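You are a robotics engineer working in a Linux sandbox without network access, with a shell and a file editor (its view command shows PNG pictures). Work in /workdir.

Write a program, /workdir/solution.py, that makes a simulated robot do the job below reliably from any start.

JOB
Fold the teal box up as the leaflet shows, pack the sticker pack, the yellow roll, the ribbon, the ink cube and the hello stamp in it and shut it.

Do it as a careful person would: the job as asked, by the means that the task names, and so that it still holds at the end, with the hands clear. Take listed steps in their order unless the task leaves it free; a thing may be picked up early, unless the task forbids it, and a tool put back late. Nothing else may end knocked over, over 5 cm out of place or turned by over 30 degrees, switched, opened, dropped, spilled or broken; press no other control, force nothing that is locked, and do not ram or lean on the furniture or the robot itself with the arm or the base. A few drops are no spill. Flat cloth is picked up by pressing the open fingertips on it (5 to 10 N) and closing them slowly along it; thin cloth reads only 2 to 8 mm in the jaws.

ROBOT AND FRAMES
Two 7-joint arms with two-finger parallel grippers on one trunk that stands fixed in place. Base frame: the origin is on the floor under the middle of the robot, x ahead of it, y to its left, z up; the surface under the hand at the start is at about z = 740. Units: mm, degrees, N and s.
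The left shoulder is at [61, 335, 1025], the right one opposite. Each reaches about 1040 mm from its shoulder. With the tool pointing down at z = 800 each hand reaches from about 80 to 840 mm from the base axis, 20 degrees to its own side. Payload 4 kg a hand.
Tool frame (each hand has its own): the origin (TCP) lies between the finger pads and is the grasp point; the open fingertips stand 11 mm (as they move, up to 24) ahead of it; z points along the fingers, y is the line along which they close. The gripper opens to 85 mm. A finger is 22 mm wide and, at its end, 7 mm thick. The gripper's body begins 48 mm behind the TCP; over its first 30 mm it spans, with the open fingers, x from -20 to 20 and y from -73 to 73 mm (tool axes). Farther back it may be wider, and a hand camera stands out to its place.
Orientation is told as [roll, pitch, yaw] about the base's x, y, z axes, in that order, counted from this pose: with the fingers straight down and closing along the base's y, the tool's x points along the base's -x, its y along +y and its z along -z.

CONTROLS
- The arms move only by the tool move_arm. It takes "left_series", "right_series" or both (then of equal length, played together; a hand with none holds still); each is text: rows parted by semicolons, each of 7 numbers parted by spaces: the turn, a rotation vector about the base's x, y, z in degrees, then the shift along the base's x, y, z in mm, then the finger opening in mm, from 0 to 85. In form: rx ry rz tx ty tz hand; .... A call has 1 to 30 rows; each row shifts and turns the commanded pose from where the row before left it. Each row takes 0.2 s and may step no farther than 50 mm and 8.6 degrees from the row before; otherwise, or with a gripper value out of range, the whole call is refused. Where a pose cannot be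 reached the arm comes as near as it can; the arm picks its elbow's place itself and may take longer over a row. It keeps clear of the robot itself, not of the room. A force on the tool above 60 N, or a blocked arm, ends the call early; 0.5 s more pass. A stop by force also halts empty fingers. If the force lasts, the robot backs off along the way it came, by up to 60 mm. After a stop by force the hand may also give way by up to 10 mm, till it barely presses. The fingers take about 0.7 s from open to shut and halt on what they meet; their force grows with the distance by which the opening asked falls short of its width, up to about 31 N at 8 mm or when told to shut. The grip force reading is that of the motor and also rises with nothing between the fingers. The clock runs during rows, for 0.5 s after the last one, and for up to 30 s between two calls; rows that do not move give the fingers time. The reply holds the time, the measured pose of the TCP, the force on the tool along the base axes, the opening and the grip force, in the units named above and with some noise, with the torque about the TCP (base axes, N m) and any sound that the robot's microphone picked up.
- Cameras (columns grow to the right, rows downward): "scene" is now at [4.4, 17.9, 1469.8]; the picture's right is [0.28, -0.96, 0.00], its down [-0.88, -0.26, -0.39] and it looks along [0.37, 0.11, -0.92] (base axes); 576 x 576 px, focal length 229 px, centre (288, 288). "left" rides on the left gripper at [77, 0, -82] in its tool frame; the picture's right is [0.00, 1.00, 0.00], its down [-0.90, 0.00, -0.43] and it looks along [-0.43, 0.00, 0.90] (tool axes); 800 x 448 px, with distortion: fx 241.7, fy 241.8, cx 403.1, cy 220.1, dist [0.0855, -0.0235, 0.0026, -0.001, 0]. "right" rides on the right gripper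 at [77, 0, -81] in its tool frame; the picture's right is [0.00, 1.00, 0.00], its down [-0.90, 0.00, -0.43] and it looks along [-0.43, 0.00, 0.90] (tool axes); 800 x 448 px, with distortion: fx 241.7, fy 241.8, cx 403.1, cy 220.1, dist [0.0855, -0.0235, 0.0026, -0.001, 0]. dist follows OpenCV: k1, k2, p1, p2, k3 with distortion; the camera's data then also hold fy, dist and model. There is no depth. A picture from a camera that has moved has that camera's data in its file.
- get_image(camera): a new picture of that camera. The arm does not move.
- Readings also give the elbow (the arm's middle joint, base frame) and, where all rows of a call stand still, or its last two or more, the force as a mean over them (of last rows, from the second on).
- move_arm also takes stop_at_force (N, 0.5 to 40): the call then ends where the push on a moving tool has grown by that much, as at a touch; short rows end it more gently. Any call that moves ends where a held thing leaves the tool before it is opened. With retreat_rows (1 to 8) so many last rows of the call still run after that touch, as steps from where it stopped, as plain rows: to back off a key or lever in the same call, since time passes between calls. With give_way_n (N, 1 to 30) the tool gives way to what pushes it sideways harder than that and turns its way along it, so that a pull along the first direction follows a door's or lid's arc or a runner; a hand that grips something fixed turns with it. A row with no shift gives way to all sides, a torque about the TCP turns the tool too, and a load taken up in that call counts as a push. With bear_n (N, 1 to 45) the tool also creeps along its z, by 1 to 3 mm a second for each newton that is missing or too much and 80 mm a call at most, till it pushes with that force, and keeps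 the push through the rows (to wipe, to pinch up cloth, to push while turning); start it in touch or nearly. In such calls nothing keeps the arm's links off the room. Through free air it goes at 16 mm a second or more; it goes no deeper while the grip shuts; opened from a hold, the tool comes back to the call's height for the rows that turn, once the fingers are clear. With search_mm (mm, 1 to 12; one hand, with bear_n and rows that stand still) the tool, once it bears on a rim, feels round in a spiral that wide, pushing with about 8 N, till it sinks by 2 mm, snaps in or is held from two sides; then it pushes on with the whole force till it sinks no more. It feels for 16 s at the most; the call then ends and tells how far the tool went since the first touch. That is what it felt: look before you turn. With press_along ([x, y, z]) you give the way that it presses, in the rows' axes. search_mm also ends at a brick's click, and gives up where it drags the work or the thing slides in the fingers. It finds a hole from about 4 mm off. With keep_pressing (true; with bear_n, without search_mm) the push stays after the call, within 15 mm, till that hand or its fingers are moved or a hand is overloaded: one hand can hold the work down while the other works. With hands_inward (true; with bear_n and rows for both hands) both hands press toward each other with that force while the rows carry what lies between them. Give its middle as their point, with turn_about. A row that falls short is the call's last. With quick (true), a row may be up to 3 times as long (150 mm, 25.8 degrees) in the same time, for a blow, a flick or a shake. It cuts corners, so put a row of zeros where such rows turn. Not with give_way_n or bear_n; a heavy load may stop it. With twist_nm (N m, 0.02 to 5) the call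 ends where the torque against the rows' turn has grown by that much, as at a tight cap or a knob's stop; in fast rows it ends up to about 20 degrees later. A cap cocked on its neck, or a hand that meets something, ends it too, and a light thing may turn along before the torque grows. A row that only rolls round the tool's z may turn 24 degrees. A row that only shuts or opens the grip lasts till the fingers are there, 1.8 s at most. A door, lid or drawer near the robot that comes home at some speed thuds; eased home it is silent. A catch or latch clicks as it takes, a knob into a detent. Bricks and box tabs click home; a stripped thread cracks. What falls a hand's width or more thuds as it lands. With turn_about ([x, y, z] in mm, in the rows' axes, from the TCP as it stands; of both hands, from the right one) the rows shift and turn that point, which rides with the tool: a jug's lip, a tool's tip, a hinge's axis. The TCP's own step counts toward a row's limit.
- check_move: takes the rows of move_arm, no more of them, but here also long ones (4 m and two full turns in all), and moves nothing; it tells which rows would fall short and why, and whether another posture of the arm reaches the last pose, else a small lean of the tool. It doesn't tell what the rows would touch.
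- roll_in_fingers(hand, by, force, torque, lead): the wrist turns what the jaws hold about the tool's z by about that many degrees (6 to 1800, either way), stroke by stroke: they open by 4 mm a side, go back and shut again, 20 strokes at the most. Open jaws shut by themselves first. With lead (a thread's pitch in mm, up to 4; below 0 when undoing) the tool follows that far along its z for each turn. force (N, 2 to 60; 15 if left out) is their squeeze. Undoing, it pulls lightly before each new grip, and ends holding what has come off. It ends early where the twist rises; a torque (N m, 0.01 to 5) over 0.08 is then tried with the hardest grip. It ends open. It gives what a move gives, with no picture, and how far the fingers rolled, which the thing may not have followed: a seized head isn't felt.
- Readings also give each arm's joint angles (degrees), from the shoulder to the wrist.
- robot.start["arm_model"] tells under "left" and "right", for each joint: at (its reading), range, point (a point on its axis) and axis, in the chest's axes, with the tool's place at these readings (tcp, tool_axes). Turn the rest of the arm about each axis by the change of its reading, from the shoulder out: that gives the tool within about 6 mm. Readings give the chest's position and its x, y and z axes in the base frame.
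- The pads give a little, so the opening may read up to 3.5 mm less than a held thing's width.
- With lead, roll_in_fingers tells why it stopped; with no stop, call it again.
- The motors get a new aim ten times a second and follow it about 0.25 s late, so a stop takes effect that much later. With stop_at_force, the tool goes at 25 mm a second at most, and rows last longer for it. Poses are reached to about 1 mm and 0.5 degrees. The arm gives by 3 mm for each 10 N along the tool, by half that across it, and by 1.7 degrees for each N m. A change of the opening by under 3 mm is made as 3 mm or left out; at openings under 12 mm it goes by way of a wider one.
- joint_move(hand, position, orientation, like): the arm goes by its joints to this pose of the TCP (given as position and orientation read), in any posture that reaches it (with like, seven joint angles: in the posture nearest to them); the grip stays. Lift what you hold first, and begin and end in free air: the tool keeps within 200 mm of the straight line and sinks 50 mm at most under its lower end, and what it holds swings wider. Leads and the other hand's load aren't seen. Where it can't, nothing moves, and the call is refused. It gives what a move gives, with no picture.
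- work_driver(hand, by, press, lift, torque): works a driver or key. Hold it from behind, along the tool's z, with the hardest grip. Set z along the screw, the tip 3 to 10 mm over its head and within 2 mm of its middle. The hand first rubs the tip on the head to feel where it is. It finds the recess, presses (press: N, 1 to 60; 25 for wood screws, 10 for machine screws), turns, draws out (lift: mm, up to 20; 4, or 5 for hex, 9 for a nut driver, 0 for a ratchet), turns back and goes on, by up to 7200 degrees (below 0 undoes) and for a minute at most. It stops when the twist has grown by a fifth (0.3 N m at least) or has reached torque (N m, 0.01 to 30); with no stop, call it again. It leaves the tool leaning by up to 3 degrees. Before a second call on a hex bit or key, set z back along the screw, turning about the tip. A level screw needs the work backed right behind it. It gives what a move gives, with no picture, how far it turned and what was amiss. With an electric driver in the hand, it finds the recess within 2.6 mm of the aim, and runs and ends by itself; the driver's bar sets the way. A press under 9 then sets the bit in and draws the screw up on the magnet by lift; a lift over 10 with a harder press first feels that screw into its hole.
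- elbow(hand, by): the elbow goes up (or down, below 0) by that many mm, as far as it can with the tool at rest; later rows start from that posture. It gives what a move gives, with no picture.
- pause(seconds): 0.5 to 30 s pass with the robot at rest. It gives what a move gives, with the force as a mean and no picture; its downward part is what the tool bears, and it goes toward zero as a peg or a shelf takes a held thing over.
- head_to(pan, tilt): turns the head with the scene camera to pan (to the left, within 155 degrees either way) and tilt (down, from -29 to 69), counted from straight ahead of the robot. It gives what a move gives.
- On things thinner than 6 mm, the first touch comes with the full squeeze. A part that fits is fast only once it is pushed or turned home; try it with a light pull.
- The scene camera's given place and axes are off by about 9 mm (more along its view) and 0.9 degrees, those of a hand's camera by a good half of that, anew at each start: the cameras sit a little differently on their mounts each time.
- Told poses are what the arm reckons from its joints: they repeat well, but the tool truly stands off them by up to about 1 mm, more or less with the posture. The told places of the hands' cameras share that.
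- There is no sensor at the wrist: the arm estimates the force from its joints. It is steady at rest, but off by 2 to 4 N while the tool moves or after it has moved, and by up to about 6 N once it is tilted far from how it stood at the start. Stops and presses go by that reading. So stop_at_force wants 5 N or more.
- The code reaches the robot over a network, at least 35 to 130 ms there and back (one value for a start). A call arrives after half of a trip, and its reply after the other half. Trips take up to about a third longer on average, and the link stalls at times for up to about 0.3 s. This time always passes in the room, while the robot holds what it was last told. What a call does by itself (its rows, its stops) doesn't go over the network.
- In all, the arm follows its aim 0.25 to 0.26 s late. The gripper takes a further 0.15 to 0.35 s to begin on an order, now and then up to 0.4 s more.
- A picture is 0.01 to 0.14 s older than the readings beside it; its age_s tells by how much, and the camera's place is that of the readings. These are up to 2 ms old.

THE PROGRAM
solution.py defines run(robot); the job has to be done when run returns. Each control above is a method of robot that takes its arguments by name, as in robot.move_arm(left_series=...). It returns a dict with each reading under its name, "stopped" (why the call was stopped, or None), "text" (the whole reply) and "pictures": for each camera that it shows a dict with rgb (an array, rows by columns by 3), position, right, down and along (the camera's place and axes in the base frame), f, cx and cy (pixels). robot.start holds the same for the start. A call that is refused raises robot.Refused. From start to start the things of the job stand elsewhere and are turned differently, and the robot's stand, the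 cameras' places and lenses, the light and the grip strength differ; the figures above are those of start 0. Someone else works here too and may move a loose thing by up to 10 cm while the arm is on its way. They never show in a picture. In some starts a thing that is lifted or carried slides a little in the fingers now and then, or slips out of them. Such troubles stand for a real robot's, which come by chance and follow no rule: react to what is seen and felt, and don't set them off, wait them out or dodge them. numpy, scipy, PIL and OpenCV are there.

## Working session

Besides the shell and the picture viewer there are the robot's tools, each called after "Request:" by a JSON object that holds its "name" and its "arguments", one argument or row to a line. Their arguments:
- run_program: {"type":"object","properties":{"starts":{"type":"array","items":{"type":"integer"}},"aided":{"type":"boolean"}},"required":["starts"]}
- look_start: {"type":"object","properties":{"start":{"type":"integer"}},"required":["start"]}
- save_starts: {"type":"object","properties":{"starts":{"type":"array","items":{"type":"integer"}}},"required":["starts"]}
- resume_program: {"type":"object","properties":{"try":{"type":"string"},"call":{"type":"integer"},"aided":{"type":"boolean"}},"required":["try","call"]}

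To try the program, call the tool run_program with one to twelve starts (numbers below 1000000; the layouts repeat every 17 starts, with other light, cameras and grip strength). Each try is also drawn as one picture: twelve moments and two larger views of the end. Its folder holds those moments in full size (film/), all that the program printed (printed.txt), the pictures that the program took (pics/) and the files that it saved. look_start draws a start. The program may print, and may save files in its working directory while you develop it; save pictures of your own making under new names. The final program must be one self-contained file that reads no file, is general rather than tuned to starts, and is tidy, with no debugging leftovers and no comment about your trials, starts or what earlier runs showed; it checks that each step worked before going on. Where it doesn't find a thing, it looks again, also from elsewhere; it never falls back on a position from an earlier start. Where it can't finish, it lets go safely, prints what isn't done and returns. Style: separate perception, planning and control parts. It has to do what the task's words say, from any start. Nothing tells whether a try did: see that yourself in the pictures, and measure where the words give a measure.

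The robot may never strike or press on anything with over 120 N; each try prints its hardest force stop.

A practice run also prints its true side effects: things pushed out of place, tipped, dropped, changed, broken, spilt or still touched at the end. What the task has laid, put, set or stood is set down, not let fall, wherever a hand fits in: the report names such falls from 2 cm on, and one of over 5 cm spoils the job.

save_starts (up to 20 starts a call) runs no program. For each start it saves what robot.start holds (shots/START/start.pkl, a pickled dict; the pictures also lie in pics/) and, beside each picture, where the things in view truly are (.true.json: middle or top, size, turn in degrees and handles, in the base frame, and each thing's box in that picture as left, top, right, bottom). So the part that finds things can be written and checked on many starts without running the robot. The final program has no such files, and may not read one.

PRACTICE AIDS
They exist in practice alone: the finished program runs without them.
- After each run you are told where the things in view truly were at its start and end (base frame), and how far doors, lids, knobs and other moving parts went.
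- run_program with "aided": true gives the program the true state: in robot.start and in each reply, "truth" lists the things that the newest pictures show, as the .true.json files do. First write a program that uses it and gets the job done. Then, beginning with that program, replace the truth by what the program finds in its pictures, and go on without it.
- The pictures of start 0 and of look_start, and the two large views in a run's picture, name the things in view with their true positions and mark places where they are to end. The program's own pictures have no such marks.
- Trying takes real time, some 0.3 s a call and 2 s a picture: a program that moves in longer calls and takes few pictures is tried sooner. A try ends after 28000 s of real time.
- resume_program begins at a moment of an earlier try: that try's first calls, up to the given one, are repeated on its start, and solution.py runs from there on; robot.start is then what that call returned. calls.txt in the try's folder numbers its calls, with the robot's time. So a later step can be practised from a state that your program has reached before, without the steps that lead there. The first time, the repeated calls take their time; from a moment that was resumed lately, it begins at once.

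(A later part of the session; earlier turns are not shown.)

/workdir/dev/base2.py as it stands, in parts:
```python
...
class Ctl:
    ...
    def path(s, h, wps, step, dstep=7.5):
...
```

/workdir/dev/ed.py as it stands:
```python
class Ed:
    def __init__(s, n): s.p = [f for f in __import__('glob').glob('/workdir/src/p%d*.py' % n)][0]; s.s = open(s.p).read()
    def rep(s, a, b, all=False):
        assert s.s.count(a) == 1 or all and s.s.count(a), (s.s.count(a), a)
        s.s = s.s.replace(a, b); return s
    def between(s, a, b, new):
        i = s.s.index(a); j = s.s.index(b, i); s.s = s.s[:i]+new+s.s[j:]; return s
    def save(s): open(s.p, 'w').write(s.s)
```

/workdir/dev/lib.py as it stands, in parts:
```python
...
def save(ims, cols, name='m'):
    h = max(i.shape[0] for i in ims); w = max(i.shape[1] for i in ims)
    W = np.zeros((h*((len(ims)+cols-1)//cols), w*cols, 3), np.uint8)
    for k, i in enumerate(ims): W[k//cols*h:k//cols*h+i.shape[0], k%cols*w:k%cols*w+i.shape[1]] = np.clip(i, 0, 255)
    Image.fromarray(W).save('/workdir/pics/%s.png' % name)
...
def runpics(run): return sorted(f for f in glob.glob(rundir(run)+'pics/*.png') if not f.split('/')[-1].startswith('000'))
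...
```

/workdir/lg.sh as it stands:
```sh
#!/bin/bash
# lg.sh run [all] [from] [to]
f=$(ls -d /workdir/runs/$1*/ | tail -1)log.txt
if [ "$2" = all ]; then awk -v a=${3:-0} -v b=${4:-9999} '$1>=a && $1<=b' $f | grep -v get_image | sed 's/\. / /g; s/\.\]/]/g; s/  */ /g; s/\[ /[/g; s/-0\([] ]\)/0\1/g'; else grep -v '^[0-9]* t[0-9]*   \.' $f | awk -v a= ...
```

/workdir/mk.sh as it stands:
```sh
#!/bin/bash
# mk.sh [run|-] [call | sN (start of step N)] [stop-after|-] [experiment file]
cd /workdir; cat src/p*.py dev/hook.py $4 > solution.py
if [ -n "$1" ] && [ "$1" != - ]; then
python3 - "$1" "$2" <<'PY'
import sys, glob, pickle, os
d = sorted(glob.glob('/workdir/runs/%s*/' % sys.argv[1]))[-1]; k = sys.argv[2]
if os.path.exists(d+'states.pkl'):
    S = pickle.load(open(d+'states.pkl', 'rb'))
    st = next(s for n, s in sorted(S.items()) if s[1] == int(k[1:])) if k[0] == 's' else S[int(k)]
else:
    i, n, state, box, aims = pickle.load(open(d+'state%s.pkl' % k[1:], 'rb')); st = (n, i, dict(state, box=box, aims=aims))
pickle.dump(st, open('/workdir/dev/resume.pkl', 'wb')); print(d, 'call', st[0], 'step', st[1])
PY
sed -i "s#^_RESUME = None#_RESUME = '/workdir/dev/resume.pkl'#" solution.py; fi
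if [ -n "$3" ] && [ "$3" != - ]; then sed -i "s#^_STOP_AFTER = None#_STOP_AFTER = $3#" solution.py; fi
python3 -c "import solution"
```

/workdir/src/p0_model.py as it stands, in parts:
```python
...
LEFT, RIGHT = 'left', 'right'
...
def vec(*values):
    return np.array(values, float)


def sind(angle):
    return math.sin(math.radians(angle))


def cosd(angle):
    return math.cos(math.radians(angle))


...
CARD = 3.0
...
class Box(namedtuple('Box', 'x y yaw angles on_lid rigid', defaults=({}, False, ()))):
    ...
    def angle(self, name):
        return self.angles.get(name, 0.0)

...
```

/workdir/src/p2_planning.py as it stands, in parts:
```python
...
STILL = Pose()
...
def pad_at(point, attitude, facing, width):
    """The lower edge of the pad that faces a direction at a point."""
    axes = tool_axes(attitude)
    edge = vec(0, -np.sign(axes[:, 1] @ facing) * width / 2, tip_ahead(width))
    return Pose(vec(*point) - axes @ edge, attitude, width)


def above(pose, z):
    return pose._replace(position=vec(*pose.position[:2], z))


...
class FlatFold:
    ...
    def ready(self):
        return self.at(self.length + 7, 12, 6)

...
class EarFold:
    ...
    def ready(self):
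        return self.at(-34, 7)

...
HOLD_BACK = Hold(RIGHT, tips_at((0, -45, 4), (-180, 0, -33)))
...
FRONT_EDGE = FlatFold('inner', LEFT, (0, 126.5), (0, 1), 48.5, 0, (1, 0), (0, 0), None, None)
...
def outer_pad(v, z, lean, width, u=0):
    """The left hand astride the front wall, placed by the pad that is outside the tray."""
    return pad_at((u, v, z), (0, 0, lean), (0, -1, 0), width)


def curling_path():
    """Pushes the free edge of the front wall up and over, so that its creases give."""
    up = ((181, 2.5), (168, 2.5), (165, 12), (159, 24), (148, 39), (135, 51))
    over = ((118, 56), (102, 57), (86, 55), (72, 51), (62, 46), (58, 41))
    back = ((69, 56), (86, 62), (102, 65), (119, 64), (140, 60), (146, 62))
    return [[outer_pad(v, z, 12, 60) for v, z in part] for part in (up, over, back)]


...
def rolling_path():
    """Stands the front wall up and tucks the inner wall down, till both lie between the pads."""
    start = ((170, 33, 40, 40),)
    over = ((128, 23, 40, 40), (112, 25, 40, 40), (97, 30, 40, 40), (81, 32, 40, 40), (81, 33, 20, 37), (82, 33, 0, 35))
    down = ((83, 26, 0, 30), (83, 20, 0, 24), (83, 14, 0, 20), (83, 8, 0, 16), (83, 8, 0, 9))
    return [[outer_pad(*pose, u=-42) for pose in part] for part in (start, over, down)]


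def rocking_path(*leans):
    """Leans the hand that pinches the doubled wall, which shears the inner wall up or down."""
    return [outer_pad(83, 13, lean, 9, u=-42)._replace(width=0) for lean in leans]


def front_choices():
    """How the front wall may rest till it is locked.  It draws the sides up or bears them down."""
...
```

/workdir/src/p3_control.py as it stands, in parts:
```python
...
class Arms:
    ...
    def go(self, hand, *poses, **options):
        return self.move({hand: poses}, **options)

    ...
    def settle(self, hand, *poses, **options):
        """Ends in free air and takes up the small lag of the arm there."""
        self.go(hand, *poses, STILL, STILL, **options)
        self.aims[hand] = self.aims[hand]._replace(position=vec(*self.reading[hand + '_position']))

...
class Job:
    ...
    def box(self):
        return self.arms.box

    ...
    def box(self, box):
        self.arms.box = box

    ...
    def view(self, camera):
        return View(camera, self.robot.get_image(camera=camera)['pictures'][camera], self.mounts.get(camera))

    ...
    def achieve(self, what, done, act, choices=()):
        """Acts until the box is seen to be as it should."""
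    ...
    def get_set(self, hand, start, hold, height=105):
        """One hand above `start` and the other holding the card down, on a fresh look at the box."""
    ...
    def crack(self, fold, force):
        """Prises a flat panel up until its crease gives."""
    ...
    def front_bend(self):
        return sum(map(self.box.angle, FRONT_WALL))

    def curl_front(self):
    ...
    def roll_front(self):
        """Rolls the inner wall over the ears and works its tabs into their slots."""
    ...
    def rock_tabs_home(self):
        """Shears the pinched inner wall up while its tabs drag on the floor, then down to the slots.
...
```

```bash
cd /workdir; awk '/===== 12/{f=1} f' runs/068_start58/log.txt | grep -E " M |!!|=====" | sed 's/  */ /g; s/fs .*inner [0-9/]*//' | cut -c1-200;  for d in runs/06[468]*; do echo -n "$(basename $d | cut -c10-): "; grep " M " $d/log.txt | tail -1 | sed 's/  */ /g; s/fs .*inner [0-9/]*//; s/.* M //' | cut -c1-150; done
```

```text
371 t857 ===== 12 shutting the box
374 t861 M 0.91 0.60 all 0.76 [ 432.5 -225.9 9.1] err [-0.5 0.1 0.1]  back 39/39 flap 50/53 fw 99/99 nw 94/93
392 t902 M 0.59 0.75 all 0.73 [ 431.4 -221.4 8.6] err [-1.6 -0.4 -0.4]  back 86/88 lid 89/92 flap 86/88 fw 99/98 nw 94/92
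395 t918 M 0.80 0.77 all 0.82 [ 431.2 -221.7 8.8] err [-1.8 -0.7 -0.2]  back 88/88 lid 92/92 flap 86/88 fw 99/98 nw 94/92
412 t953 M 0.14 0.46 all 0.38 [ 432. -224.1 7.5] err [-4. 10.9 -0.5]  back 73/87 lid 84/95 flap 62/84 fw 99/98 nw 94/92
416 t969 M 0.28 0.59 all 0.43 [ 432.1 -224.7 7.6] err [-3.9 10.3 -0.4]  back 73/87 lid 85/95 flap 62/84 fw 99/98 nw 94/92
418 t974 !! shutting the lid: the front wall is not held down
422 t979 M 0.69 0.75 all 0.75 [ 433.5 -235.2 7.6] err [-2.5 -0.2 -0.4]  back 88/87 lid 87/95 flap 86/84 fw 99/98 nw 94/92
425 t997 M 0.69 0.68 all 0.71 [ 433.6 -235.5 7.6] err [-2.4 -0.5 -0.4]  back 87/87 lid 88/95 flap 86/84 fw 99/98 nw 94/92
429 t1006 !! shutting the lid: stopped in row 5 (right hand): the force on the tool passed its limit at 63 N (the readings are from after the stop); the commanded pose is now the measured one
435 t1014 M 0.69 0.75 all 0.74 [ 435.2 -240.2 7.5] err [-1.8 -1.2 -0.5]  back 88/87 lid 87/95 flap 86/84 fw 99/98 nw 94/92
438 t1032 M 0.66 0.66 all 0.69 [ 434.8 -240.2 7.5] err [-2.2 -1.2 -0.5]  back 87/87 lid 88/95 flap 86/84 fw 99/98 nw 94/92
442 t1041 !! shutting the lid: stopped in row 5 (right hand): the force on the tool passed its limit at 62 N (the readings are from after the stop); the commanded pose is now the measured one
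448 t1049 M 0.70 0.71 all 0.73 [ 435.5 -239. 7.6] err [-2.5 0. -0.4]  back 88/87 lid 87/95 flap 86/85 fw 99/98 nw 94/92
451 t1067 M 0.65 0.69 all 0.70 [ 435.5 -239.4 7.6] err [-2.5 -0.4 -0.4]  back 87/87 lid 89/95 flap 86/85 fw 99/98 nw 94/92
468 t1104 M 0.13 0.23 all 0.20 [ 434.3 -239.8 7.4] err [-3.7 14.2 -0.6]  back 88/87 lid 94/95 flap 86/85 fw 99/98 nw 94/92
468 t1104 !! shutting the lid: the box is not where it was
473 t1120 M 0.23 0.30 all 0.28 [ 434.1 -237.6 7.4] err [-3.9 16.4 -0.6]  back 90/87 lid 89/95 flap 86/85 fw 99/98 nw 94/92
479 t1142 M 0.68 0.70 all 0.72 [ 436.4 -254.2 7.6] err [-1.6 -0.2 -0.4]  back 88/87 lid 87/95 flap 86/85 fw 99/98 nw 94/92
479 t1142 !! Stopped at shutting the box shutting the lid did not work
17: 0.57 0.67 all 0.67 [ 411.8 -232.6 1.2] err [-1.2 -0.6 0.2]  back 90/87 lid 88/93 flap 86/87 fw 92/93 nw 93/91
27: 0.62 0.70 all 0.71 [ 444.3 -227.5 3.6] err [-0.7 -0.5 0.6]  back 88/88 lid 91/92 flap 86/87 fw 98/97 nw 93/92
29: 0.45 0.67 all 0.62 [ 421.6 -226.4 1.6] err [-2.4 -1.4 -0.4]  back 88/88 lid 97/92 flap 86/87 fw 94/92 nw 96/93
30: 0.66 0.84 all 0.80 [ 424.9 -235.2 0.9] err [-1.1 -1.2 -0.1]  back 88/87 lid 91/92 flap 86/87 fw 93/91 nw 95/93
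32: 0.45 0.83 all 0.72 [ 447.5 -228.3 1.4] err [-0.5 -0.3 0.4]  back 87/88 lid 91/92 flap 86/87 fw 91/90 nw 92/91
33: 0.50 0.88 all 0.78 [ 418.2 -227.7 2.2] err [-0.8 -0.7 0.2]  back 87/87 lid 94/92 flap 86/87 fw 91/90 nw 101/99
35: 0.63 0.70 all 0.71 [ 414.1 -229.4 1.5] err [-2.9 -0.4 -0.5]  back 90/88 lid 88/92 flap 86/87 fw 99/99 nw 96/93
41: 0.62 0.80 all 0.77 [ 443.4 -222.6 1.1] err [-1.6 0.4 0.1]  back 88/88 lid 91/92 flap 86/88 fw 92/91 nw 93/91
45: 0.67 0.84 all 0.81 [ 397.1 -232.2 1.6] err [ 1.1 -0.2 -0.4]  back 86/87 lid 94/92 flap 86/88 fw 99/98 nw 93/92
46: 0.72 0.63 all 0.72 [ 425.4 -235.8 -0.6] err [-0.6 0.2 0.4] 
47: 0.51 0.85 all 0.77 [ 419.7 -227.6 1.4] err [-1.3 -1.6 0.4]  back 85/88 lid 94/92 flap 86/87 fw 98/98 nw 101/100
48: 0.71 0.62 all 0.70 [ 446.7 -232.7 -0.7] err [-0.3 1.3 0.3] 
48: 0.63 0.84 all 0.81 [ 437. -224.2 1.8] err [-1. -0.2 -0.2]  back 86/88 lid 97/92 flap 86/88 fw 98/98 nw 94/93
49: 0.58 0.80 all 0.75 [ 446.6 -226.5 0.7] err [-2.4 0.5 -0.3]  back 85/87 lid 94/93 flap 86/87 fw 93/92 nw 93/92
50: 0.58 0.65 all 0.65 [ 415.4 -223.8 1.5] err [-0.6 -0.8 0.5]  back 88/88 lid 91/92 flap 86/87 fw 99/98 nw 96/92
51: 0.53 0.69 all 0.66 [ 418.9 -233.5 1.5] err [-1.1 -0.5 -0.5]  back 89/88 lid 89/93 flap 86/87 fw 99/99 nw 102/99
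52: 0.79 0.31 all 0.72 [ 417.1 -245.1 0.5] err [-0.8 0.6 0.5]  back 39/40
53: 0.65 0.58 all 0.64 [ 422. -224.1 1.3] err [-2. -0.1 0.3]  back 90/88 lid 88/92 flap 86/87 fw 95/93 nw 93/92
55: 0.55 0.74 all 0.70 [ 370.8 -244.9 5.1] err [-1.2 -0.9 0.1]  back 87/88 lid 94/92 flap 86/88 fw 94/92 nw 94/92
56: 0.61 0.84 all 0.80 [ 398.6 -237. -0.3] err [-1.4 -2. -0.3]  back 85/88 lid 93/92 flap 86/88 fw 99/99 nw 103/99
57: 0.55 0.70 all 0.68 [ 438.9 -226. 6. ] err [-1.1 -0. -0. ]  back 87/88 lid 94/92 flap 86/87 fw 99/99 nw 93/90
58: 0.68 0.70 all 0.72 [ 436.4 -254.2 7.6] err [-1.6 -0.2 -0.4]  back 88/87 lid 87/95 flap 86/85 fw 99/98 nw 94/92
59: 0.66 0.61 all 0.67 [ 423.3 -225.3 2. ] err [-0.7 -0.3 -0. ]  back 89/87 lid 94/92 flap 86/87 fw 93/91 nw 91/91
71: 0.53 0.68 all 0.65 [ 449.1 -227. 1.3] err [-1.9 -0. 0.3]  back 89/88 lid 94/92 flap 86/87 fw 92/91 nw 94/91
```

```bash
cd /workdir; for d in runs/06[468]*; do echo -n "$(basename $d | cut -c10-): "; awk '/===== 3/{f=1} /===== 4/{f=0} f' $d/log.txt | grep -E " act (170[89]|1710|169[5-9]|170[0-2]) " | sed -E 's/.* l \[[^]]*\] F\[ *[-0-9.]+ +[-0-9.]+ +([-0-9]+)\.?\] w([0-9]+).* r .*/\1/' | tr '\n' ' '; echo; done | cut -c1-120
cat > dev/x_r.py <<'E'

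_WATCH = ('front', 'rim', 'inner', 'far side', 'near side', 'far front ear', 'near front ear')
def experiment(job, arms):
    (start,), over, down = rolling_path()
    arms.settle(LEFT, start, step=20)
    arms.go(LEFT, *over, STILL, STILL, step=6)
    job.view(RIGHT); job.view(LEFT)
    for pose in down[:2]:
        arms.go(LEFT, pose, *[STILL] * 3, step=5)
    job.view(RIGHT); job.view(LEFT); job.view('scene')
    arms.go(LEFT, STILL)
E
./mk.sh 068_start57 132 3 dev/x_r.py
```

```text
17: 
27: 
29: 
30: 
32: 
33: 
35: 1 6 14 23 21 22 19 1 2 6 10 14 10 4 
41: -2 0 3 -0 4 10 8 11 5 
45: -0 4 6 12 15 14 9 
46: 
47: -2 4 -2 4 1 4 12 12 
48: 
48: 3 5 3 3 8 8 14 12 
49: 3 4 10 12 14 6 
50: 4 7 10 15 12 6 
51: 5 11 12 13 13 6 
52: 7 15 22 24 31 4 28 10 10 14 20 19 18 9 3 7 6 9 15 15 
53: 2 6 7 2 4 0 0 9 8 
55: 3 5 8 12 14 7 
56: 7 8 10 9 15 14 2 4 4 4 12 9 
57: 10 19 25 34 -0 3 5 5 2 7 12 10 
58: 5 15 23 32 27 25 22 27 37 42 -1 9 4 
59: 4 6 6 6 7 14 12 4 3 4 2 5 9 7 
71: 6 9 14 16 15 10 
/workdir/runs/068_start57/ call 132 step 3
```

Request:
{"name": "resume_program", "arguments": {
  "try": "068_start57",
  "call": 132,
  "aided": true
}}

```text
start 57: the program ran to its end; ended at 313 s after 10 calls; force stops 0; side effects: order is still touched; order front is still touched; order inner is still touched; picture: runs/069_start57/film.png
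truly, at the start (base frame, mm): teal box middle [420.0, -298.0, 741.0], turned 169.0 degrees; sticker pack middle [594.0, -22.0, 748.0], turned -63.0 degrees; teal box inside top [420.0, -300.0, 743.0], turned 169.0 degrees; yellow roll middle [438.0, 22.0, 751.0], turned -90.0 degrees; ribbon middle [494.0, -77.0, 749.0], turned -168.0 degrees; ink cube middle [692.0, 47.0, 749.0], turned 15.0 degrees; hello stamp middle [509.0, 117.0, 750.0], turned 163.0 degrees; teal box left back ear middle [508.0, -421.0, 741.0], turned to 0.0 degrees (shut 90.0, open 0.0); teal box back wall middle [401.0, -401.0, 741.0], turned to -0.0 degrees (shut 90.0, open 0.0); black thumb nut middle [550.0, 300.0, 867.0], turned -90.0 degrees; teal box left side middle [528.0, -319.0, 741.0], turned to 0.0 degrees (shut 90.0, open 0.0); white drive gear middle [550.0, 300.0, 853.0], turned -90.0 degrees; new roller middle [500.0, 180.0, 754.0], turned -90.0 degrees; orange collar middle [550.0, 300.0, 841.0], turned -90.0 degrees; teal box left lid wing middle [479.0, -519.0, 741.0], turned to 0.0 degrees (shut 90.0, open 0.0); ball bearing middle [550.0, 300.0, 829.0], turned -90.0 degrees
truly, at the end (base frame, mm): teal box middle [449.0, -295.0, 741.0], turned 179.0 degrees; sticker pack middle [594.0, -22.0, 748.0], turned -63.0 degrees; teal box inside top [449.0, -297.0, 743.0], turned 179.0 degrees; yellow roll middle [438.0, 22.0, 751.0], turned -90.0 degrees; ribbon middle [494.0, -77.0, 749.0], turned -168.0 degrees; hello stamp middle [509.0, 117.0, 750.0], turned 163.0 degrees; teal box right front ear middle [392.0, -222.0, 763.0], turned to 102.0 degrees (shut 90.0, open 0.0); teal box wall top middle [450.0, -218.0, 787.0], turned to 78.8 degrees (shut 90.0, open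 0.0); teal box inner wall middle [450.0, -241.0, 777.0], turned to 37.7 degrees (shut 90.0, open 0.0); teal box back wall middle [447.0, -399.0, 741.0], turned to 0.3 degrees (shut 90.0, open 0.0); teal box front wall middle [450.0, -214.0, 764.0], turned to 91.0 degrees (shut 90.0, open 0.0); teal box left back ear middle [508.0, -374.0, 763.0], turned to 89.6 degrees (shut 90.0, open 0.0); teal box right back ear middle [387.0, -375.0, 763.0], turned to 85.4 degrees (shut 90.0, open 0.0); teal box right side middle [363.0, -294.0, 764.0], turned to 91.8 degrees (shut 90.0, open 0.0); teal box left side middle [535.0, -296.0, 764.0], turned to 91.8 degrees (shut 90.0, open 0.0); teal box left front ear middle [508.0, -224.0, 763.0], turned to 102.0 degrees (shut 90.0, open 0.0)
truly, parts that move: teal box left back ear turns from 90 (shut) to 0 (open) degrees: 0 at the start, -47.6 to 158.9 on the way, 89.6 at the end; teal box back wall turns from 90 (shut) to 0 (open) degrees: -0 at the start, -0 to 0.3 on the way, 0.3 at the end; teal box left side turns from 90 (shut) to 0 (open) degrees: 0 at the start, 0 to 151.9 on the way, 91.8 at the end; teal box left lid wing turns from 90 (shut) to 0 (open) degrees: 0 at the start, 0 to 0 on the way, 0 at the end; teal box inner wall turns from 90 (shut) to 0 (open) degrees: 0 at the start, 0 to 37.7 on the way, 37.7 at the end; teal box wall top turns from 90 (shut) to 0 (open) degrees: -0 at the start, -0 to 85.1 on the way, 78.8 at the end; teal box lid turns from 90 (shut) to 0 (open) degrees: 0 at the start, -0.2 to 0 on the way, -0.2 at the end; teal box front wall turns from 90 (shut) to 0 (open) degrees: -0 at the start, -0.1 to 91.2 on the way, 91 at the end
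```

```bash
cd /workdir; W=260 ./lg.sh 069 all 0 999 | sed 's/ r \[[^]]*\] F\[[^]]*\] w[0-9.]*//'; python3 - <<'E'
exec(open('/workdir/dev/lib.py').read())
fs=runpics('069'); print([f.split('/')[-1] for f in fs])
save([np.array(Image.open(f).convert('RGB')) for f in fs[-3:-1]],1)
E
```

```text
133 t303 experiment 2093 l [-41 169 64] F[1 -1 0] w40.9 far side=79.7 near side=80.2 far front ear=-99.0 near front ear=85.1 front=37.9 rim=48.7 inner=6.6 
134 t308 experiment 2094 l [-41 64 63] F[-2 6 9] w35.9 far side=91.7 near side=91.7 far front ear=-99.0 near front ear=105.3 front=91.2 rim=85.1 inner=19.5 
137 t310 experiment 2097 l [-41 66 63] F[-3 6 19] w31.5 far side=91.7 near side=91.7 far front ear=-99.0 near front ear=104.7 front=91.1 rim=84.1 inner=22.4 
138 t312 experiment 2097 l [-41 68 62] F[-4 6 24] w27.6 far side=91.8 near side=91.8 far front ear=-99.0 near front ear=102.8 front=91.1 rim=79.1 inner=35.1 
142 t313 experiment 2099 l [-41 69 62] F[-4 6 23] w27.2 far side=91.8 near side=91.8 far front ear=102.0 near front ear=102.0 front=91.0 rim=78.8 inner=37.6 
['167_right.png', '168_left.png', '171_right.png', '172_left.png', '173_scene.png']
```

View /workdir/pics/m.png

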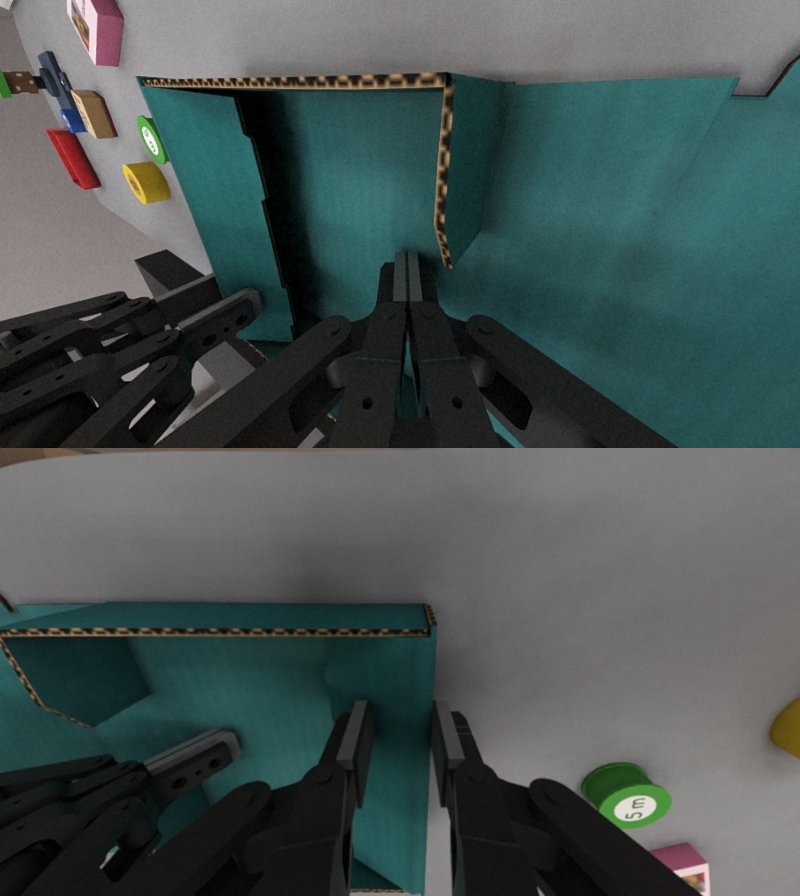

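```bash
cd /workdir; cat > dev/x_r.py <<'E'

_WATCH = ('front', 'rim', 'inner', 'near side', 'near front ear')
def experiment(job, arms):
    P = lambda *a: outer_pad(*a, u=-42)
    arms.go(LEFT, above(P(140, 50, 30, 70), 125))
    arms.settle(LEFT, P(140, 50, 30, 70), step=20)
    arms.go(LEFT, P(122, 23, 30, 70), step=8)
    for p in ((112, 25, 30, 70), (97, 30, 30, 70), (82, 32, 30, 70), (82, 32, 35, 55), (82, 32, 40, 40), (82, 33, 20, 37), (82, 33, 0, 35)):
        arms.go(LEFT, P(*p), STILL, step=6)
    (start,), over, down = rolling_path()
    for pose in down:
        arms.go(LEFT, pose, *[STILL] * 3, step=5)
    job.rock_tabs_home()
E
./mk.sh 068_start57 132 3 dev/x_r.py
```

```text
/workdir/runs/068_start57/ call 132 step 3
```

Request:
{"name": "resume_program", "arguments": {
  "try": "068_start57",
  "call": 132,
  "aided": true
}}

```text
start 57: the program ran to its end; ended at 357 s after 30 calls; force stops 0; side effects: order is still touched; order roll is still touched; picture: runs/070_start57/film.png
truly, at the start (base frame, mm): teal box middle [420.0, -298.0, 741.0], turned 169.0 degrees; sticker pack middle [594.0, -22.0, 748.0], turned -63.0 degrees; teal box inside top [420.0, -300.0, 743.0], turned 169.0 degrees; yellow roll middle [438.0, 22.0, 751.0], turned -90.0 degrees; ribbon middle [494.0, -77.0, 749.0], turned -168.0 degrees; ink cube middle [692.0, 47.0, 749.0], turned 15.0 degrees; hello stamp middle [509.0, 117.0, 750.0], turned 163.0 degrees; teal box left back ear middle [508.0, -421.0, 741.0], turned to 0.0 degrees (shut 90.0, open 0.0); teal box back wall middle [401.0, -401.0, 741.0], turned to -0.0 degrees (shut 90.0, open 0.0); black thumb nut middle [550.0, 300.0, 867.0], turned -90.0 degrees; teal box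 left side middle [528.0, -319.0, 741.0], turned to 0.0 degrees (shut 90.0, open 0.0); white drive gear middle [550.0, 300.0, 853.0], turned -90.0 degrees; new roller middle [500.0, 180.0, 754.0], turned -90.0 degrees; orange collar middle [550.0, 300.0, 841.0], turned -90.0 degrees; teal box left lid wing middle [479.0, -519.0, 741.0], turned to 0.0 degrees (shut 90.0, open 0.0); ball bearing middle [550.0, 300.0, 829.0], turned -90.0 degrees
truly, at the end (base frame, mm): teal box middle [449.0, -295.0, 741.0], turned 179.0 degrees; sticker pack middle [594.0, -22.0, 748.0], turned -63.0 degrees; teal box inside top [449.0, -297.0, 743.0], turned 179.0 degrees; yellow roll middle [438.0, 22.0, 751.0], turned -90.0 degrees; ribbon middle [494.0, -77.0, 749.0], turned -168.0 degrees; ink cube middle [692.0, 47.0, 749.0], turned 15.0 degrees; hello stamp middle [509.0, 117.0, 750.0], turned 163.0 degrees; teal box right front ear middle [387.0, -214.0, 770.0], turned to 85.1 degrees (shut 90.0, open 0.0); teal box inner wall middle [450.0, -214.0, 804.0], turned to 51.1 degrees (shut 90.0, open 0.0); teal box wall top middle [451.0, -197.0, 787.0], turned to 20.3 degrees (shut 90.0, open 0.0); teal box back wall middle [448.0, -400.0, 741.0], turned to 0.4 degrees (shut 90.0, open 0.0); teal box front wall middle [450.0, -206.0, 763.0], turned to 68.6 degrees (shut 90.0, open 0.0); teal box left back ear middle [512.0, -375.0, 767.0], turned to 89.6 degrees (shut 90.0, open 0.0); teal box right back ear middle [381.0, -375.0, 769.0], turned to 85.4 degrees (shut 90.0, open 0.0); teal box right side middle [358.0, -294.0, 764.0], turned to 77.4 degrees (shut 90.0, open 0.0); teal box left side middle [538.0, -297.0, 764.0], turned to 82.7 degrees (shut 90.0, open 0.0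)
truly, parts that move: teal box left back ear turns from 90 (shut) to 0 (open) degrees: 0 at the start, 0 to 89.6 on the way, 89.6 at the end; teal box back wall turns from 90 (shut) to 0 (open) degrees: -0 at the start, -0 to 1.9 on the way, 0.4 at the end; teal box left side turns from 90 (shut) to 0 (open) degrees: 0 at the start, 0 to 90.7 on the way, 82.7 at the end; teal box left lid wing turns from 90 (shut) to 0 (open) degrees: 0 at the start, 0 to 0 on the way, 0 at the end; teal box right back ear turns from 90 (shut) to 0 (open) degrees: 85.4 at the start, 85.4 to 85.4 on the way, 85.4 at the end; teal box inner wall turns from 90 (shut) to 0 (open) degrees: 6.6 at the start, 6.6 to 93.8 on the way, 51.1 at the end; teal box right side turns from 90 (shut) to 0 (open) degrees: 80.2 at the start, 77.4 to 90.7 on the way, 77.4 at the end; teal box wall top turns from 90 (shut) to 0 (open) degrees: 48.7 at the start, 8 to 78.8 on the way, 20.3 at the end
```

```bash
cd /workdir; cat > l2.sh <<'E'
#!/bin/bash
# l2.sh [run] : left hand only log of newest (or given) run
r=${1:-$(ls runs | tail -1)}; W=400 ./lg.sh $r all ${2:-0} ${3:-999} | sed 's/ r \[[^]]*\] F\[[^]]*\] w[0-9.]*//; s/near side/ns/; s/near front ear/nfe/; s/far side/fs/; s/^\([0-9]*\) t[0-9]* /\1 /; s/; the commanded.*//' | cut -c1-${C:-170}
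E
chmod +x l2.sh; ./l2.sh
```

```text
133 experiment 2093 l [-41 117 125] F[1 0 -1] w70.9 ns=80.2 nfe=85.1 front=37.9 rim=48.7 inner=6.6 
134 experiment 2094 l [-41 118 82] F[0 0 -2] w70.9 ns=80.2 nfe=85.1 front=37.9 rim=48.7 inner=6.6 
135 experiment 2095 l [-42 100 54] F[0 -1 -2] w70.9 ns=80.2 nfe=85.1 front=37.8 rim=48.7 inner=6.6 
136 experiment 2097 l [-42 90 56] F[1 -1 -2] w70.9 ns=80.2 nfe=85.1 front=40.8 rim=48.6 inner=6.6 
137 experiment 2097 l [-42 75 62] F[0 3 -3] w71.2 ns=80.2 nfe=85.1 front=61.6 rim=48.6 inner=6.6 
138 experiment 2097 l [-42 61 64] F[1 4 0] w71.2 ns=80.1 nfe=89.7 front=84.9 rim=48.5 inner=6.6 
139 experiment 2097 l [-42 74 64] F[0 4 0] w59.3 ns=80.1 nfe=87.2 front=79.7 rim=52.2 inner=8.9 
140 experiment 2097 l [-42 88 60] F[-1 10 0] w56.0 ns=80.1 nfe=85.1 front=60.2 rim=64.7 inner=13.8 
141 experiment 2097 l [-42 75 58] F[1 4 0] w53.6 ns=80.3 nfe=87.5 front=69.2 rim=72.8 inner=16.7 
142 experiment 2097 l [-42 64 57] F[-2 -3 -3] w53.2 ns=85.5 nfe=94.8 front=77.0 rim=76.5 inner=23.4 
143 experiment 2100 l [-42 67 52] F[-2 -3 1] w53.2 ns=86.4 nfe=92.8 front=75.4 rim=77.6 inner=25.7 
144 experiment 2100 l [-42 70 50] F[-1 -3 2] w53.2 ns=87.6 nfe=87.7 front=71.1 rim=78.8 inner=29.7 
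145 experiment 2100 l [-42 72 50] F[-2 -1 10] w52.8 ns=87.7 nfe=87.6 front=69.4 rim=75.9 inner=34.9 
146 experiment 2100 l [-42 73 50] F[-5 1 18] w52.4 ns=88.0 nfe=87.5 front=68.1 rim=73.6 inner=39.1 
147 experiment 2100 l [-42 76 48] F[-4 0 14] w51.1 ns=89.0 nfe=87.6 front=64.1 rim=63.8 inner=54.2 
148 rock_tabs_home 1727 l [-42 78 48] F[-5 1 9] w48.1 ns=88.8 nfe=87.4 front=63.7 rim=34.4 inner=86.5 
149 rock_tabs_home 1729 l [-41 79 47] F[-4 4 8] w47.1 ns=90.7 nfe=97.9 front=62.7 rim=28.8 inner=93.8 
150 rock_tabs_home 1734 l [-41 80 48] F[1 2 1] w54.0 ns=83.3 nfe=85.1 front=57.0 rim=38.5 inner=51.2 
151 rock_tabs_home 1727 l [-42 80 53] F[0 3 6] w38.8 ns=81.6 nfe=86.1 front=72.9 rim=17.2 inner=54.8 
152 rock_tabs_home 1729 l [-42 77 53] F[-3 4 15] w38.8 ns=80.6 nfe=86.7 front=77.0 rim=11.4 inner=56.7 
153 rock_tabs_home 1734 l [-42 77 51] F[1 3 1] w46.4 ns=80.5 nfe=85.1 front=66.5 rim=24.4 inner=51.1 
154 rock_tabs_home 1727 l [-43 76 53] F[0 1 4] w38.4 ns=79.7 nfe=87.0 front=79.1 rim=10.0 inner=54.1 
155 rock_tabs_home 1729 l [-42 77 51] F[-2 6 19] w39.5 ns=79.6 nfe=86.5 front=77.3 rim=11.0 inner=57.3 
156 rock_tabs_home 1734 l [-42 77 50] F[-1 1 0] w46.7 ns=79.4 nfe=85.1 front=66.5 rim=23.3 inner=51.1 
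157 rock_tabs_home 1727 l [-42 77 55] F[0 2 5] w38.0 ns=78.8 nfe=86.6 front=78.3 rim=10.5 inner=54.4 
158 rock_tabs_home 1729 l [-42 77 52] F[-1 6 20] w39.1 ns=78.5 nfe=86.4 front=77.7 rim=10.3 inner=57.4 
159 rock_tabs_home 1734 l [-41 77 52] F[1 0 0] w46.4 ns=78.4 nfe=85.1 front=66.9 rim=22.5 inner=51.1 
160 rock_tabs_home 1727 l [-42 76 56] F[0 2 4] w37.2 ns=77.9 nfe=86.7 front=79.1 rim=9.5 inner=53.1 
161 rock_tabs_home 1729 l [-42 76 54] F[-1 5 22] w38.0 ns=77.6 nfe=86.6 front=79.2 rim=8.0 inner=56.0 
162 rock_tabs_home 1734 l [-41 76 54] F[0 2 0] w45.2 ns=77.4 nfe=85.1 front=68.6 rim=20.3 inner=51.1 
```

```bash
cd /workdir; cat > dev/x_r.py <<'E'

_WATCH = ('front', 'rim', 'inner', 'near side', 'near front ear')
def experiment(job, arms):
    P = lambda *a: outer_pad(*a, u=-42)
    (start,), over, down = rolling_path()
    arms.settle(LEFT, start, step=20)
    for p in ((128, 23, 40, 40), (112, 25, 46, 43), (97, 30, 52, 45), (81, 32, 55, 45), (81, 32, 40, 40), (81, 33, 20, 37), (82, 33, 0, 35)):
        arms.go(LEFT, P(*p), STILL, step=6)
    for pose in down:
        arms.go(LEFT, pose, *[STILL] * 3, step=5)
    job.rock_tabs_home()
E
./mk.sh 068_start57 132 3 dev/x_r.py
```

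```text
/workdir/runs/068_start57/ call 132 step 3
```

Request:
{"name": "resume_program", "arguments": {
  "try": "068_start57",
  "call": 132,
  "aided": true
}}

```text
start 57: the program ran to its end; ended at 347 s after 26 calls; force stops 0; side effects: order is still touched; picture: runs/071_start57/film.png
truly, at the start (base frame, mm): teal box middle [420.0, -298.0, 741.0], turned 169.0 degrees; sticker pack middle [594.0, -22.0, 748.0], turned -63.0 degrees; teal box inside top [420.0, -300.0, 743.0], turned 169.0 degrees; yellow roll middle [438.0, 22.0, 751.0], turned -90.0 degrees; ribbon middle [494.0, -77.0, 749.0], turned -168.0 degrees; ink cube middle [692.0, 47.0, 749.0], turned 15.0 degrees; hello stamp middle [509.0, 117.0, 750.0], turned 163.0 degrees; teal box left back ear middle [508.0, -421.0, 741.0], turned to 0.0 degrees (shut 90.0, open 0.0); teal box back wall middle [401.0, -401.0, 741.0], turned to -0.0 degrees (shut 90.0, open 0.0); black thumb nut middle [550.0, 300.0, 867.0], turned -90.0 degrees; teal box left side middle [528.0, -319.0, 741.0], turned to 0.0 degrees (shut 90.0, open 0.0); white drive gear middle [550.0, 300.0, 853.0], turned -90.0 degrees; new roller middle [500.0, 180.0, 754.0], turned -90.0 degrees; orange collar middle [550.0, 300.0, 841.0], turned -90.0 degrees; teal box left lid wing middle [479.0, -519.0, 741.0], turned to 0.0 degrees (shut 90.0, open 0.0); ball bearing middle [550.0, 300.0, 829.0], turned -90.0 degrees
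truly, at the end (base frame, mm): teal box middle [450.0, -296.0, 741.0], turned 179.0 degrees; sticker pack middle [594.0, -22.0, 748.0], turned -63.0 degrees; teal box inside top [450.0, -298.0, 743.0], turned 179.0 degrees; yellow roll middle [438.0, 22.0, 751.0], turned -90.0 degrees; ribbon middle [494.0, -77.0, 749.0], turned -168.0 degrees; hello stamp middle [509.0, 117.0, 750.0], turned 163.0 degrees; teal box right front ear middle [392.0, -217.0, 765.0], turned to 89.6 degrees (shut 90.0, open 0.0); teal box wall top middle [451.0, -218.0, 787.0], turned to 79.7 degrees (shut 90.0, open 0.0); teal box inner wall middle [450.0, -221.0, 766.0], turned to 99.2 degrees (shut 90.0, open 0.0); teal box front wall middle [451.0, -214.0, 764.0], turned to 89.4 degrees (shut 90.0, open 0.0); teal box back wall middle [448.0, -400.0, 741.0], turned to 0.4 degrees (shut 90.0, open 0.0); teal box left back ear middle [510.0, -375.0, 764.0], turned to 89.6 degrees (shut 90.0, open 0.0); teal box right back ear middle [387.0, -376.0, 764.0], turned to 85.4 degrees (shut 90.0, open 0.0); teal box right side middle [363.0, -295.0, 764.0], turned to 88.8 degrees (shut 90.0, open 0.0); teal box left front ear middle [509.0, -218.0, 765.0], turned to 89.6 degrees (shut 90.0, open 0.0); teal box left side middle [537.0, -297.0, 764.0], turned to 88.8 degrees (shut 90.0, open 0.0)
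truly, parts that move: teal box left back ear turns from 90 (shut) to 0 (open) degrees: 0 at the start, 0 to 89.6 on the way, 89.6 at the end; teal box back wall turns from 90 (shut) to 0 (open) degrees: -0 at the start, -0 to 0.4 on the way, 0.4 at the end; teal box left side turns from 90 (shut) to 0 (open) degrees: 0 at the start, 0 to 90.5 on the way, 88.8 at the end; teal box left lid wing turns from 90 (shut) to 0 (open) degrees: 0 at the start, 0 to 0 on the way, 0 at the end; teal box right back ear turns from 90 (shut) to 0 (open) degrees: 85.4 at the start, 85.4 to 85.4 on the way, 85.4 at the end; teal box inner wall turns from 90 (shut) to 0 (open) degrees: 6.6 at the start, 6.6 to 110.1 on the way, 99.2 at the end; teal box right side turns from 90 (shut) to 0 (open) degrees: 80.2 at the start, 80 to 90.5 on the way, 88.8 at the end; teal box wall top turns from 90 (shut) to 0 (open) degrees: 48.7 at the start, 48 to 98.5 on the way, 79.7 at the end
```

```bash
cd /workdir; ./l2.sh
```

```text
133 experiment 2094 l [-41 169 63] F[1 -1 0] w40.9 ns=80.2 nfe=85.1 front=37.9 rim=48.7 inner=6.6 
134 experiment 2096 l [-41 127 54] F[-2 0 2] w40.9 ns=80.2 nfe=85.1 front=48.0 rim=80.6 inner=11.0 
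135 experiment 2096 l [-41 114 57] F[1 0 -1] w44.1 ns=80.2 nfe=85.1 front=64.4 rim=70.1 inner=10.6 
136 experiment 2096 l [-42 101 63] F[-1 0 -2] w44.1 ns=80.2 nfe=85.1 front=65.7 rim=68.3 inner=10.0 
137 experiment 2096 l [-41 89 64] F[1 4 0] w44.1 ns=80.0 nfe=91.7 front=86.5 rim=48.0 inner=8.3 
138 experiment 2096 l [-41 82 63] F[1 1 0] w40.9 ns=83.2 nfe=92.6 front=86.1 rim=64.2 inner=12.5 
139 experiment 2096 l [-41 73 64] F[0 1 1] w35.9 ns=86.7 nfe=97.5 front=90.3 rim=75.6 inner=13.5 stopped in row 4 (left hand): the held thing left the tool
140 experiment 2096 l [-41 72 63] F[0 2 5] w36.5 ns=86.9 nfe=98.1 front=90.8 rim=75.9 inner=15.4 
141 experiment 2096 l [-41 64 58] F[-1 2 5] w35.5 ns=90.0 nfe=93.9 front=90.7 rim=94.3 inner=18.4 
142 experiment 2098 l [-41 67 54] F[0 0 7] w30.4 ns=90.5 nfe=92.7 front=90.6 rim=98.5 inner=25.7 
143 experiment 2098 l [-41 70 50] F[0 1 11] w23.9 ns=90.5 nfe=92.0 front=90.6 rim=98.5 inner=43.3 
144 experiment 2098 l [-41 72 44] F[0 1 9] w21.3 ns=90.5 nfe=91.2 front=90.6 rim=98.4 inner=56.5 
145 experiment 2098 l [-41 72 44] F[-1 2 17] w20.3 ns=90.5 nfe=89.6 front=89.9 rim=97.5 inner=58.8 
146 experiment 2098 l [-41 74 44] F[-2 0 14] w19.6 ns=90.4 nfe=89.5 front=88.6 rim=96.2 inner=62.5 
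147 rock_tabs_home 1727 l [-41 74 44] F[0 -4 7] w19.2 ns=90.4 nfe=89.5 front=88.6 rim=95.6 inner=63.3 
148 rock_tabs_home 1729 l [-41 76 45] F[-1 1 12] w15.2 ns=88.4 nfe=89.5 front=88.7 rim=79.6 inner=87.5 
149 rock_tabs_home 1734 l [-41 74 46] F[2 -2 0] w22.8 ns=88.4 nfe=89.4 front=87.7 rim=77.3 inner=77.0 
150 rock_tabs_home 1727 l [-41 77 46] F[0 1 3] w14.1 ns=88.3 nfe=89.5 front=88.8 rim=75.4 inner=94.5 
151 rock_tabs_home 1729 l [-41 76 46] F[0 4 13] w13.7 ns=88.2 nfe=90.2 front=89.4 rim=73.4 inner=97.3 
152 rock_tabs_home 1734 l [-41 78 45] F[0 1 0] w21.3 ns=88.3 nfe=89.6 front=89.7 rim=69.7 inner=108.5 
153 rock_tabs_home 1727 l [-41 78 46] F[1 0 0] w9.7 ns=88.3 nfe=89.6 front=89.9 rim=70.0 inner=110.1 
154 rock_tabs_home 1731 l [-40 74 44] F[-8 22 18] w16.0 ns=88.7 nfe=90.0 front=90.6 rim=79.7 inner=100.8 heard: click, click time: 340.9
155 rock_tabs_home 1731 l [-40 73 44] F[-8 23 20] w16.3 ns=88.7 nfe=90.0 front=90.6 rim=79.8 inner=100.7 time: 341.7
156 rock_tabs_home 1731 l [-40 73 44] F[-3 16 19] w16.3 ns=88.7 nfe=90.0 front=90.6 rim=79.8 inner=100.7 time: 342.6
157 rock_tabs_home 1731 l [-41 77 43] F[2 4 21] w9.7 ns=88.7 nfe=89.7 front=90.2 rim=79.8 inner=100.7 
158 rock_tabs_home 1732 l [-41 77 43] F[0 -1 1] w16.3 ns=88.8 nfe=89.6 front=89.4 rim=79.7 inner=99.2 
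```

```bash
cd /workdir; python3 - <<'E'
import sys; sys.path.insert(0,'/workdir/dev')
from ed import Ed
e=Ed(2)
e.between('def curling_path():','def rocking_path(','''def curling_path():
    """Pushes the free edge of the front wall up and over, so that its creases give."""
    up = ((181, 2.5), (168, 2.5), (165, 12), (159, 24), (148, 39), (135, 51))
    over = ((118, 56), (102, 57), (86, 55), (72, 51), (62, 46), (58, 41))
    back = ((69, 56), (86, 62), (102, 65), (119, 64), (140, 60), (146, 62))
    return FRONT_EDGE.ready(), *[[outer_pad(v, z, 12, 60) for v, z in part] for part in (up, over, back)]


def raising_path():
    """Gets under the front wall and raises it, where only the creases beyond it have given."""
    under = ((136, 5), (127, 6))
    up = [(81 + 42 * cosd(angle), 1.5 + 42 * sind(angle)) for angle in range(15, 80, 8)]
    back = ((104, 37), (116, 36), (140, 78))
    return outer_pad(165, 8, 30, 60), *[[outer_pad(v, z, 30, 60) for v, z in part] for part in (under, up, back)]


def bending_path(front, slope):
    """Creases the inner wall against the front wall, where only the front wall's crease has given."""
    def inner_pad(front, slope, up, out, width):
        crease = vec(0, 81, CARD / 2) + 52.5 * vec(0, cosd(front), sind(front))
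        point = crease + up * vec(0, cosd(slope), sind(slope)) + out * vec(0, sind(slope), -cosd(slope))
        return pad_at(point, (0, 0, 90 - slope), (0, 1, 0), width)

    astride = [inner_pad(front, slope, 8, -20, 40), *[inner_pad(front, slope, 8, -4, 8)] * 4]
    down = [inner_pad(front + share * (2 - front), slope + share * (116 - slope), 7, 7 * share - 4, 8)
            for share in np.linspace(0.1, 1, 10)]
    back = [inner_pad(angle, 104, 8, -4, 8) for angle in (10, 20, 30)] + [inner_pad(34, 100, 8, -20, 40)] * 3
    return inner_pad(front, slope, 55, -20, 40), astride, down, back + [inner_pad(34, 96, 60, -20, 40)]


def rolling_path():
    """Stands the front wall up and tucks the inner wall down, till both lie between the pads.

    The inner fingertip stays high till the front wall stands, so as not to trap the ears.
    """
    over = ((128, 23, 40, 40), (112, 25, 46, 43), (97, 30, 52, 45), (81, 32, 55, 45), (81, 32, 40, 40),
            (81, 33, 20, 37), (82, 33, 0, 35))
    down = ((83, 26, 0, 30), (83, 20, 0, 24), (83, 14, 0, 20), (83, 8, 0, 16), (83, 8, 0, 9))
    return outer_pad(170, 33, 40, 40, u=-42), *[[outer_pad(*pose, u=-42) for pose in part] for part in (over, down)]


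''')
e.save()
e=Ed(3)
e.between('''    def curl_front(self):''','''    def roll_front(self):''','''    def curl_front(self):
        """Makes the crease under the front wall give, and one of those above it."""
        def curled():
            return self.box.angle('front') > 20 and self.front_bend() - self.box.angle('front') > 42

        def act(attempt):
            front, bend = self.box.angle('front'), self.front_bend()
            start, first, second, back = bending_path(front, bend) if front > 20 else \\
                raising_path() if bend > 40 else curling_path()
            self.get_set(LEFT, start, HOLD_BACK, 125)
            if bend < 10:
                self.crack(FRONT_EDGE, 19 + 3 * attempt)
            else:
                self.arms.settle(LEFT, start, step=15)
            self.arms.go(LEFT, *first, step=5)
            self.arms.go(LEFT, *second, *[STILL] * 6, step=8)
            self.arms.go(LEFT, *back, above(back[-1], 125), step=12)

        self.achieve('raising the front wall', curled, act, front_choices())

''')
e.rep("(start,), over, down = rolling_path()","start, over, down = rolling_path()")
e.save()
E
cat > dev/x_w.py <<'E'

_WATCH = ('front', 'rim', 'inner', 'near side', 'near front ear')
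E
./mk.sh 068_start52 123 3 dev/x_w.py
```

```text
/workdir/runs/068_start52/ call 123 step 3
```

Request:
{"name": "resume_program", "arguments": {
  "try": "068_start52",
  "call": 123,
  "aided": true
}}

```text
start 52: the program ran to its end; ended at 442 s after 44 calls; force stops 0; side effects: none; picture: runs/072_start52/film.png
truly, at the start (base frame, mm): teal box middle [402.0, -199.0, 741.0], turned 170.0 degrees; sticker pack middle [590.0, 133.0, 748.0], turned -83.0 degrees; teal box inside top [401.0, -201.0, 743.0], turned 170.0 degrees; yellow roll middle [290.0, 123.0, 751.0], turned -173.0 degrees; ribbon middle [481.0, 64.0, 749.0], turned 157.0 degrees; ink cube middle [654.0, 103.0, 749.0], turned 2.0 degrees; hello stamp middle [401.0, 202.0, 750.0], turned -180.0 degrees; black thumb nut middle [500.0, 400.0, 867.0], turned -90.0 degrees; white drive gear middle [500.0, 400.0, 853.0], turned -90.0 degrees; orange collar middle [500.0, 400.0, 841.0], turned -90.0 degrees; ball bearing middle [500.0, 400.0, 829.0], turned -90.0 degrees; brass sleeve middle [500.0, 400.0, 815.0], turned -90.0 degrees; green guide wheel middle [500.0, 400.0, 801.0], turned -90.0 degrees; new roller middle [450.0, 280.0, 754.0], turned -90.0 degrees; worn roller middle [500.0, 400.0, 782.0], turned -90.0 degrees; teal box leaflet middle [696.0, -181.0, 873.0], turned -92.0 degrees
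truly, at the end (base frame, mm): teal box middle [420.0, -241.0, 741.0], turned 179.0 degrees; sticker pack middle [590.0, 133.0, 748.0], turned -83.0 degrees; teal box inside top [420.0, -243.0, 743.0], turned 179.0 degrees; yellow roll middle [290.0, 123.0, 751.0], turned -173.0 degrees; ribbon middle [481.0, 64.0, 749.0], turned 157.0 degrees; ink cube middle [654.0, 103.0, 749.0], turned 2.0 degrees; hello stamp middle [401.0, 202.0, 750.0], turned -180.0 degrees; teal box inner wall middle [421.0, -117.0, 796.0], turned to 37.0 degrees (shut 90.0, open 0.0); teal box wall top middle [421.0, -122.0, 772.0], turned to 7.7 degrees (shut 90.0, open 0.0); teal box front wall middle [421.0, -142.0, 756.0], turned to 38.2 degrees (shut 90.0, open 0.0); teal box right back ear middle [347.0, -320.0, 772.0], turned to 87.8 degrees (shut 90.0, open 0.0); teal box left back ear middle [491.0, -321.0, 772.0], turned to 88.9 degrees (shut 90.0, open 0.0); teal box right front ear middle [351.0, -162.0, 773.0], turned to 88.5 degrees (shut 90.0, open 0.0); teal box left front ear middle [490.0, -163.0, 774.0], turned to 88.2 degrees (shut 90.0, open 0.0); teal box back wall middle [418.0, -345.0, 742.0], turned to 0.2 degrees (shut 90.0, open 0.0); teal box right side middle [324.0, -240.0, 762.0], turned to 67.0 degrees (shut 90.0, open 0.0)
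truly, parts that move: teal box lid turns from 90 (shut) to 0 (open) degrees: 0 at the start, -0.2 to 0 on the way, -0.2 at the end; teal box back wall turns from 90 (shut) to 0 (open) degrees: -0 at the start, -0 to 0.4 on the way, 0.2 at the end; teal box inner wall turns from 90 (shut) to 0 (open) degrees: 0 at the start, 0 to 78.4 on the way, 37 at the end; teal box wall top turns from 90 (shut) to 0 (open) degrees: -0 at the start, -0 to 22.7 on the way, 7.7 at the end; teal box left lid wing turns from 90 (shut) to 0 (open) degrees: 0 at the start, 0 to 0 on the way, 0 at the end; teal box front wall turns from 90 (shut) to 0 (open) degrees: -0 at the start, -0.2 to 109.1 on the way, 38.2 at the end; teal box right lid wing turns from 90 (shut) to 0 (open) degrees: 0 at the start, 0 to 0.1 on the way, 0.1 at the end; teal box left back ear turns from 90 (shut) to 0 (open) degrees: 0 at the start, -44.2 to 158.1 on the way, 88.9 at the end
Stopped at the front wall raising the front wall did not work
```

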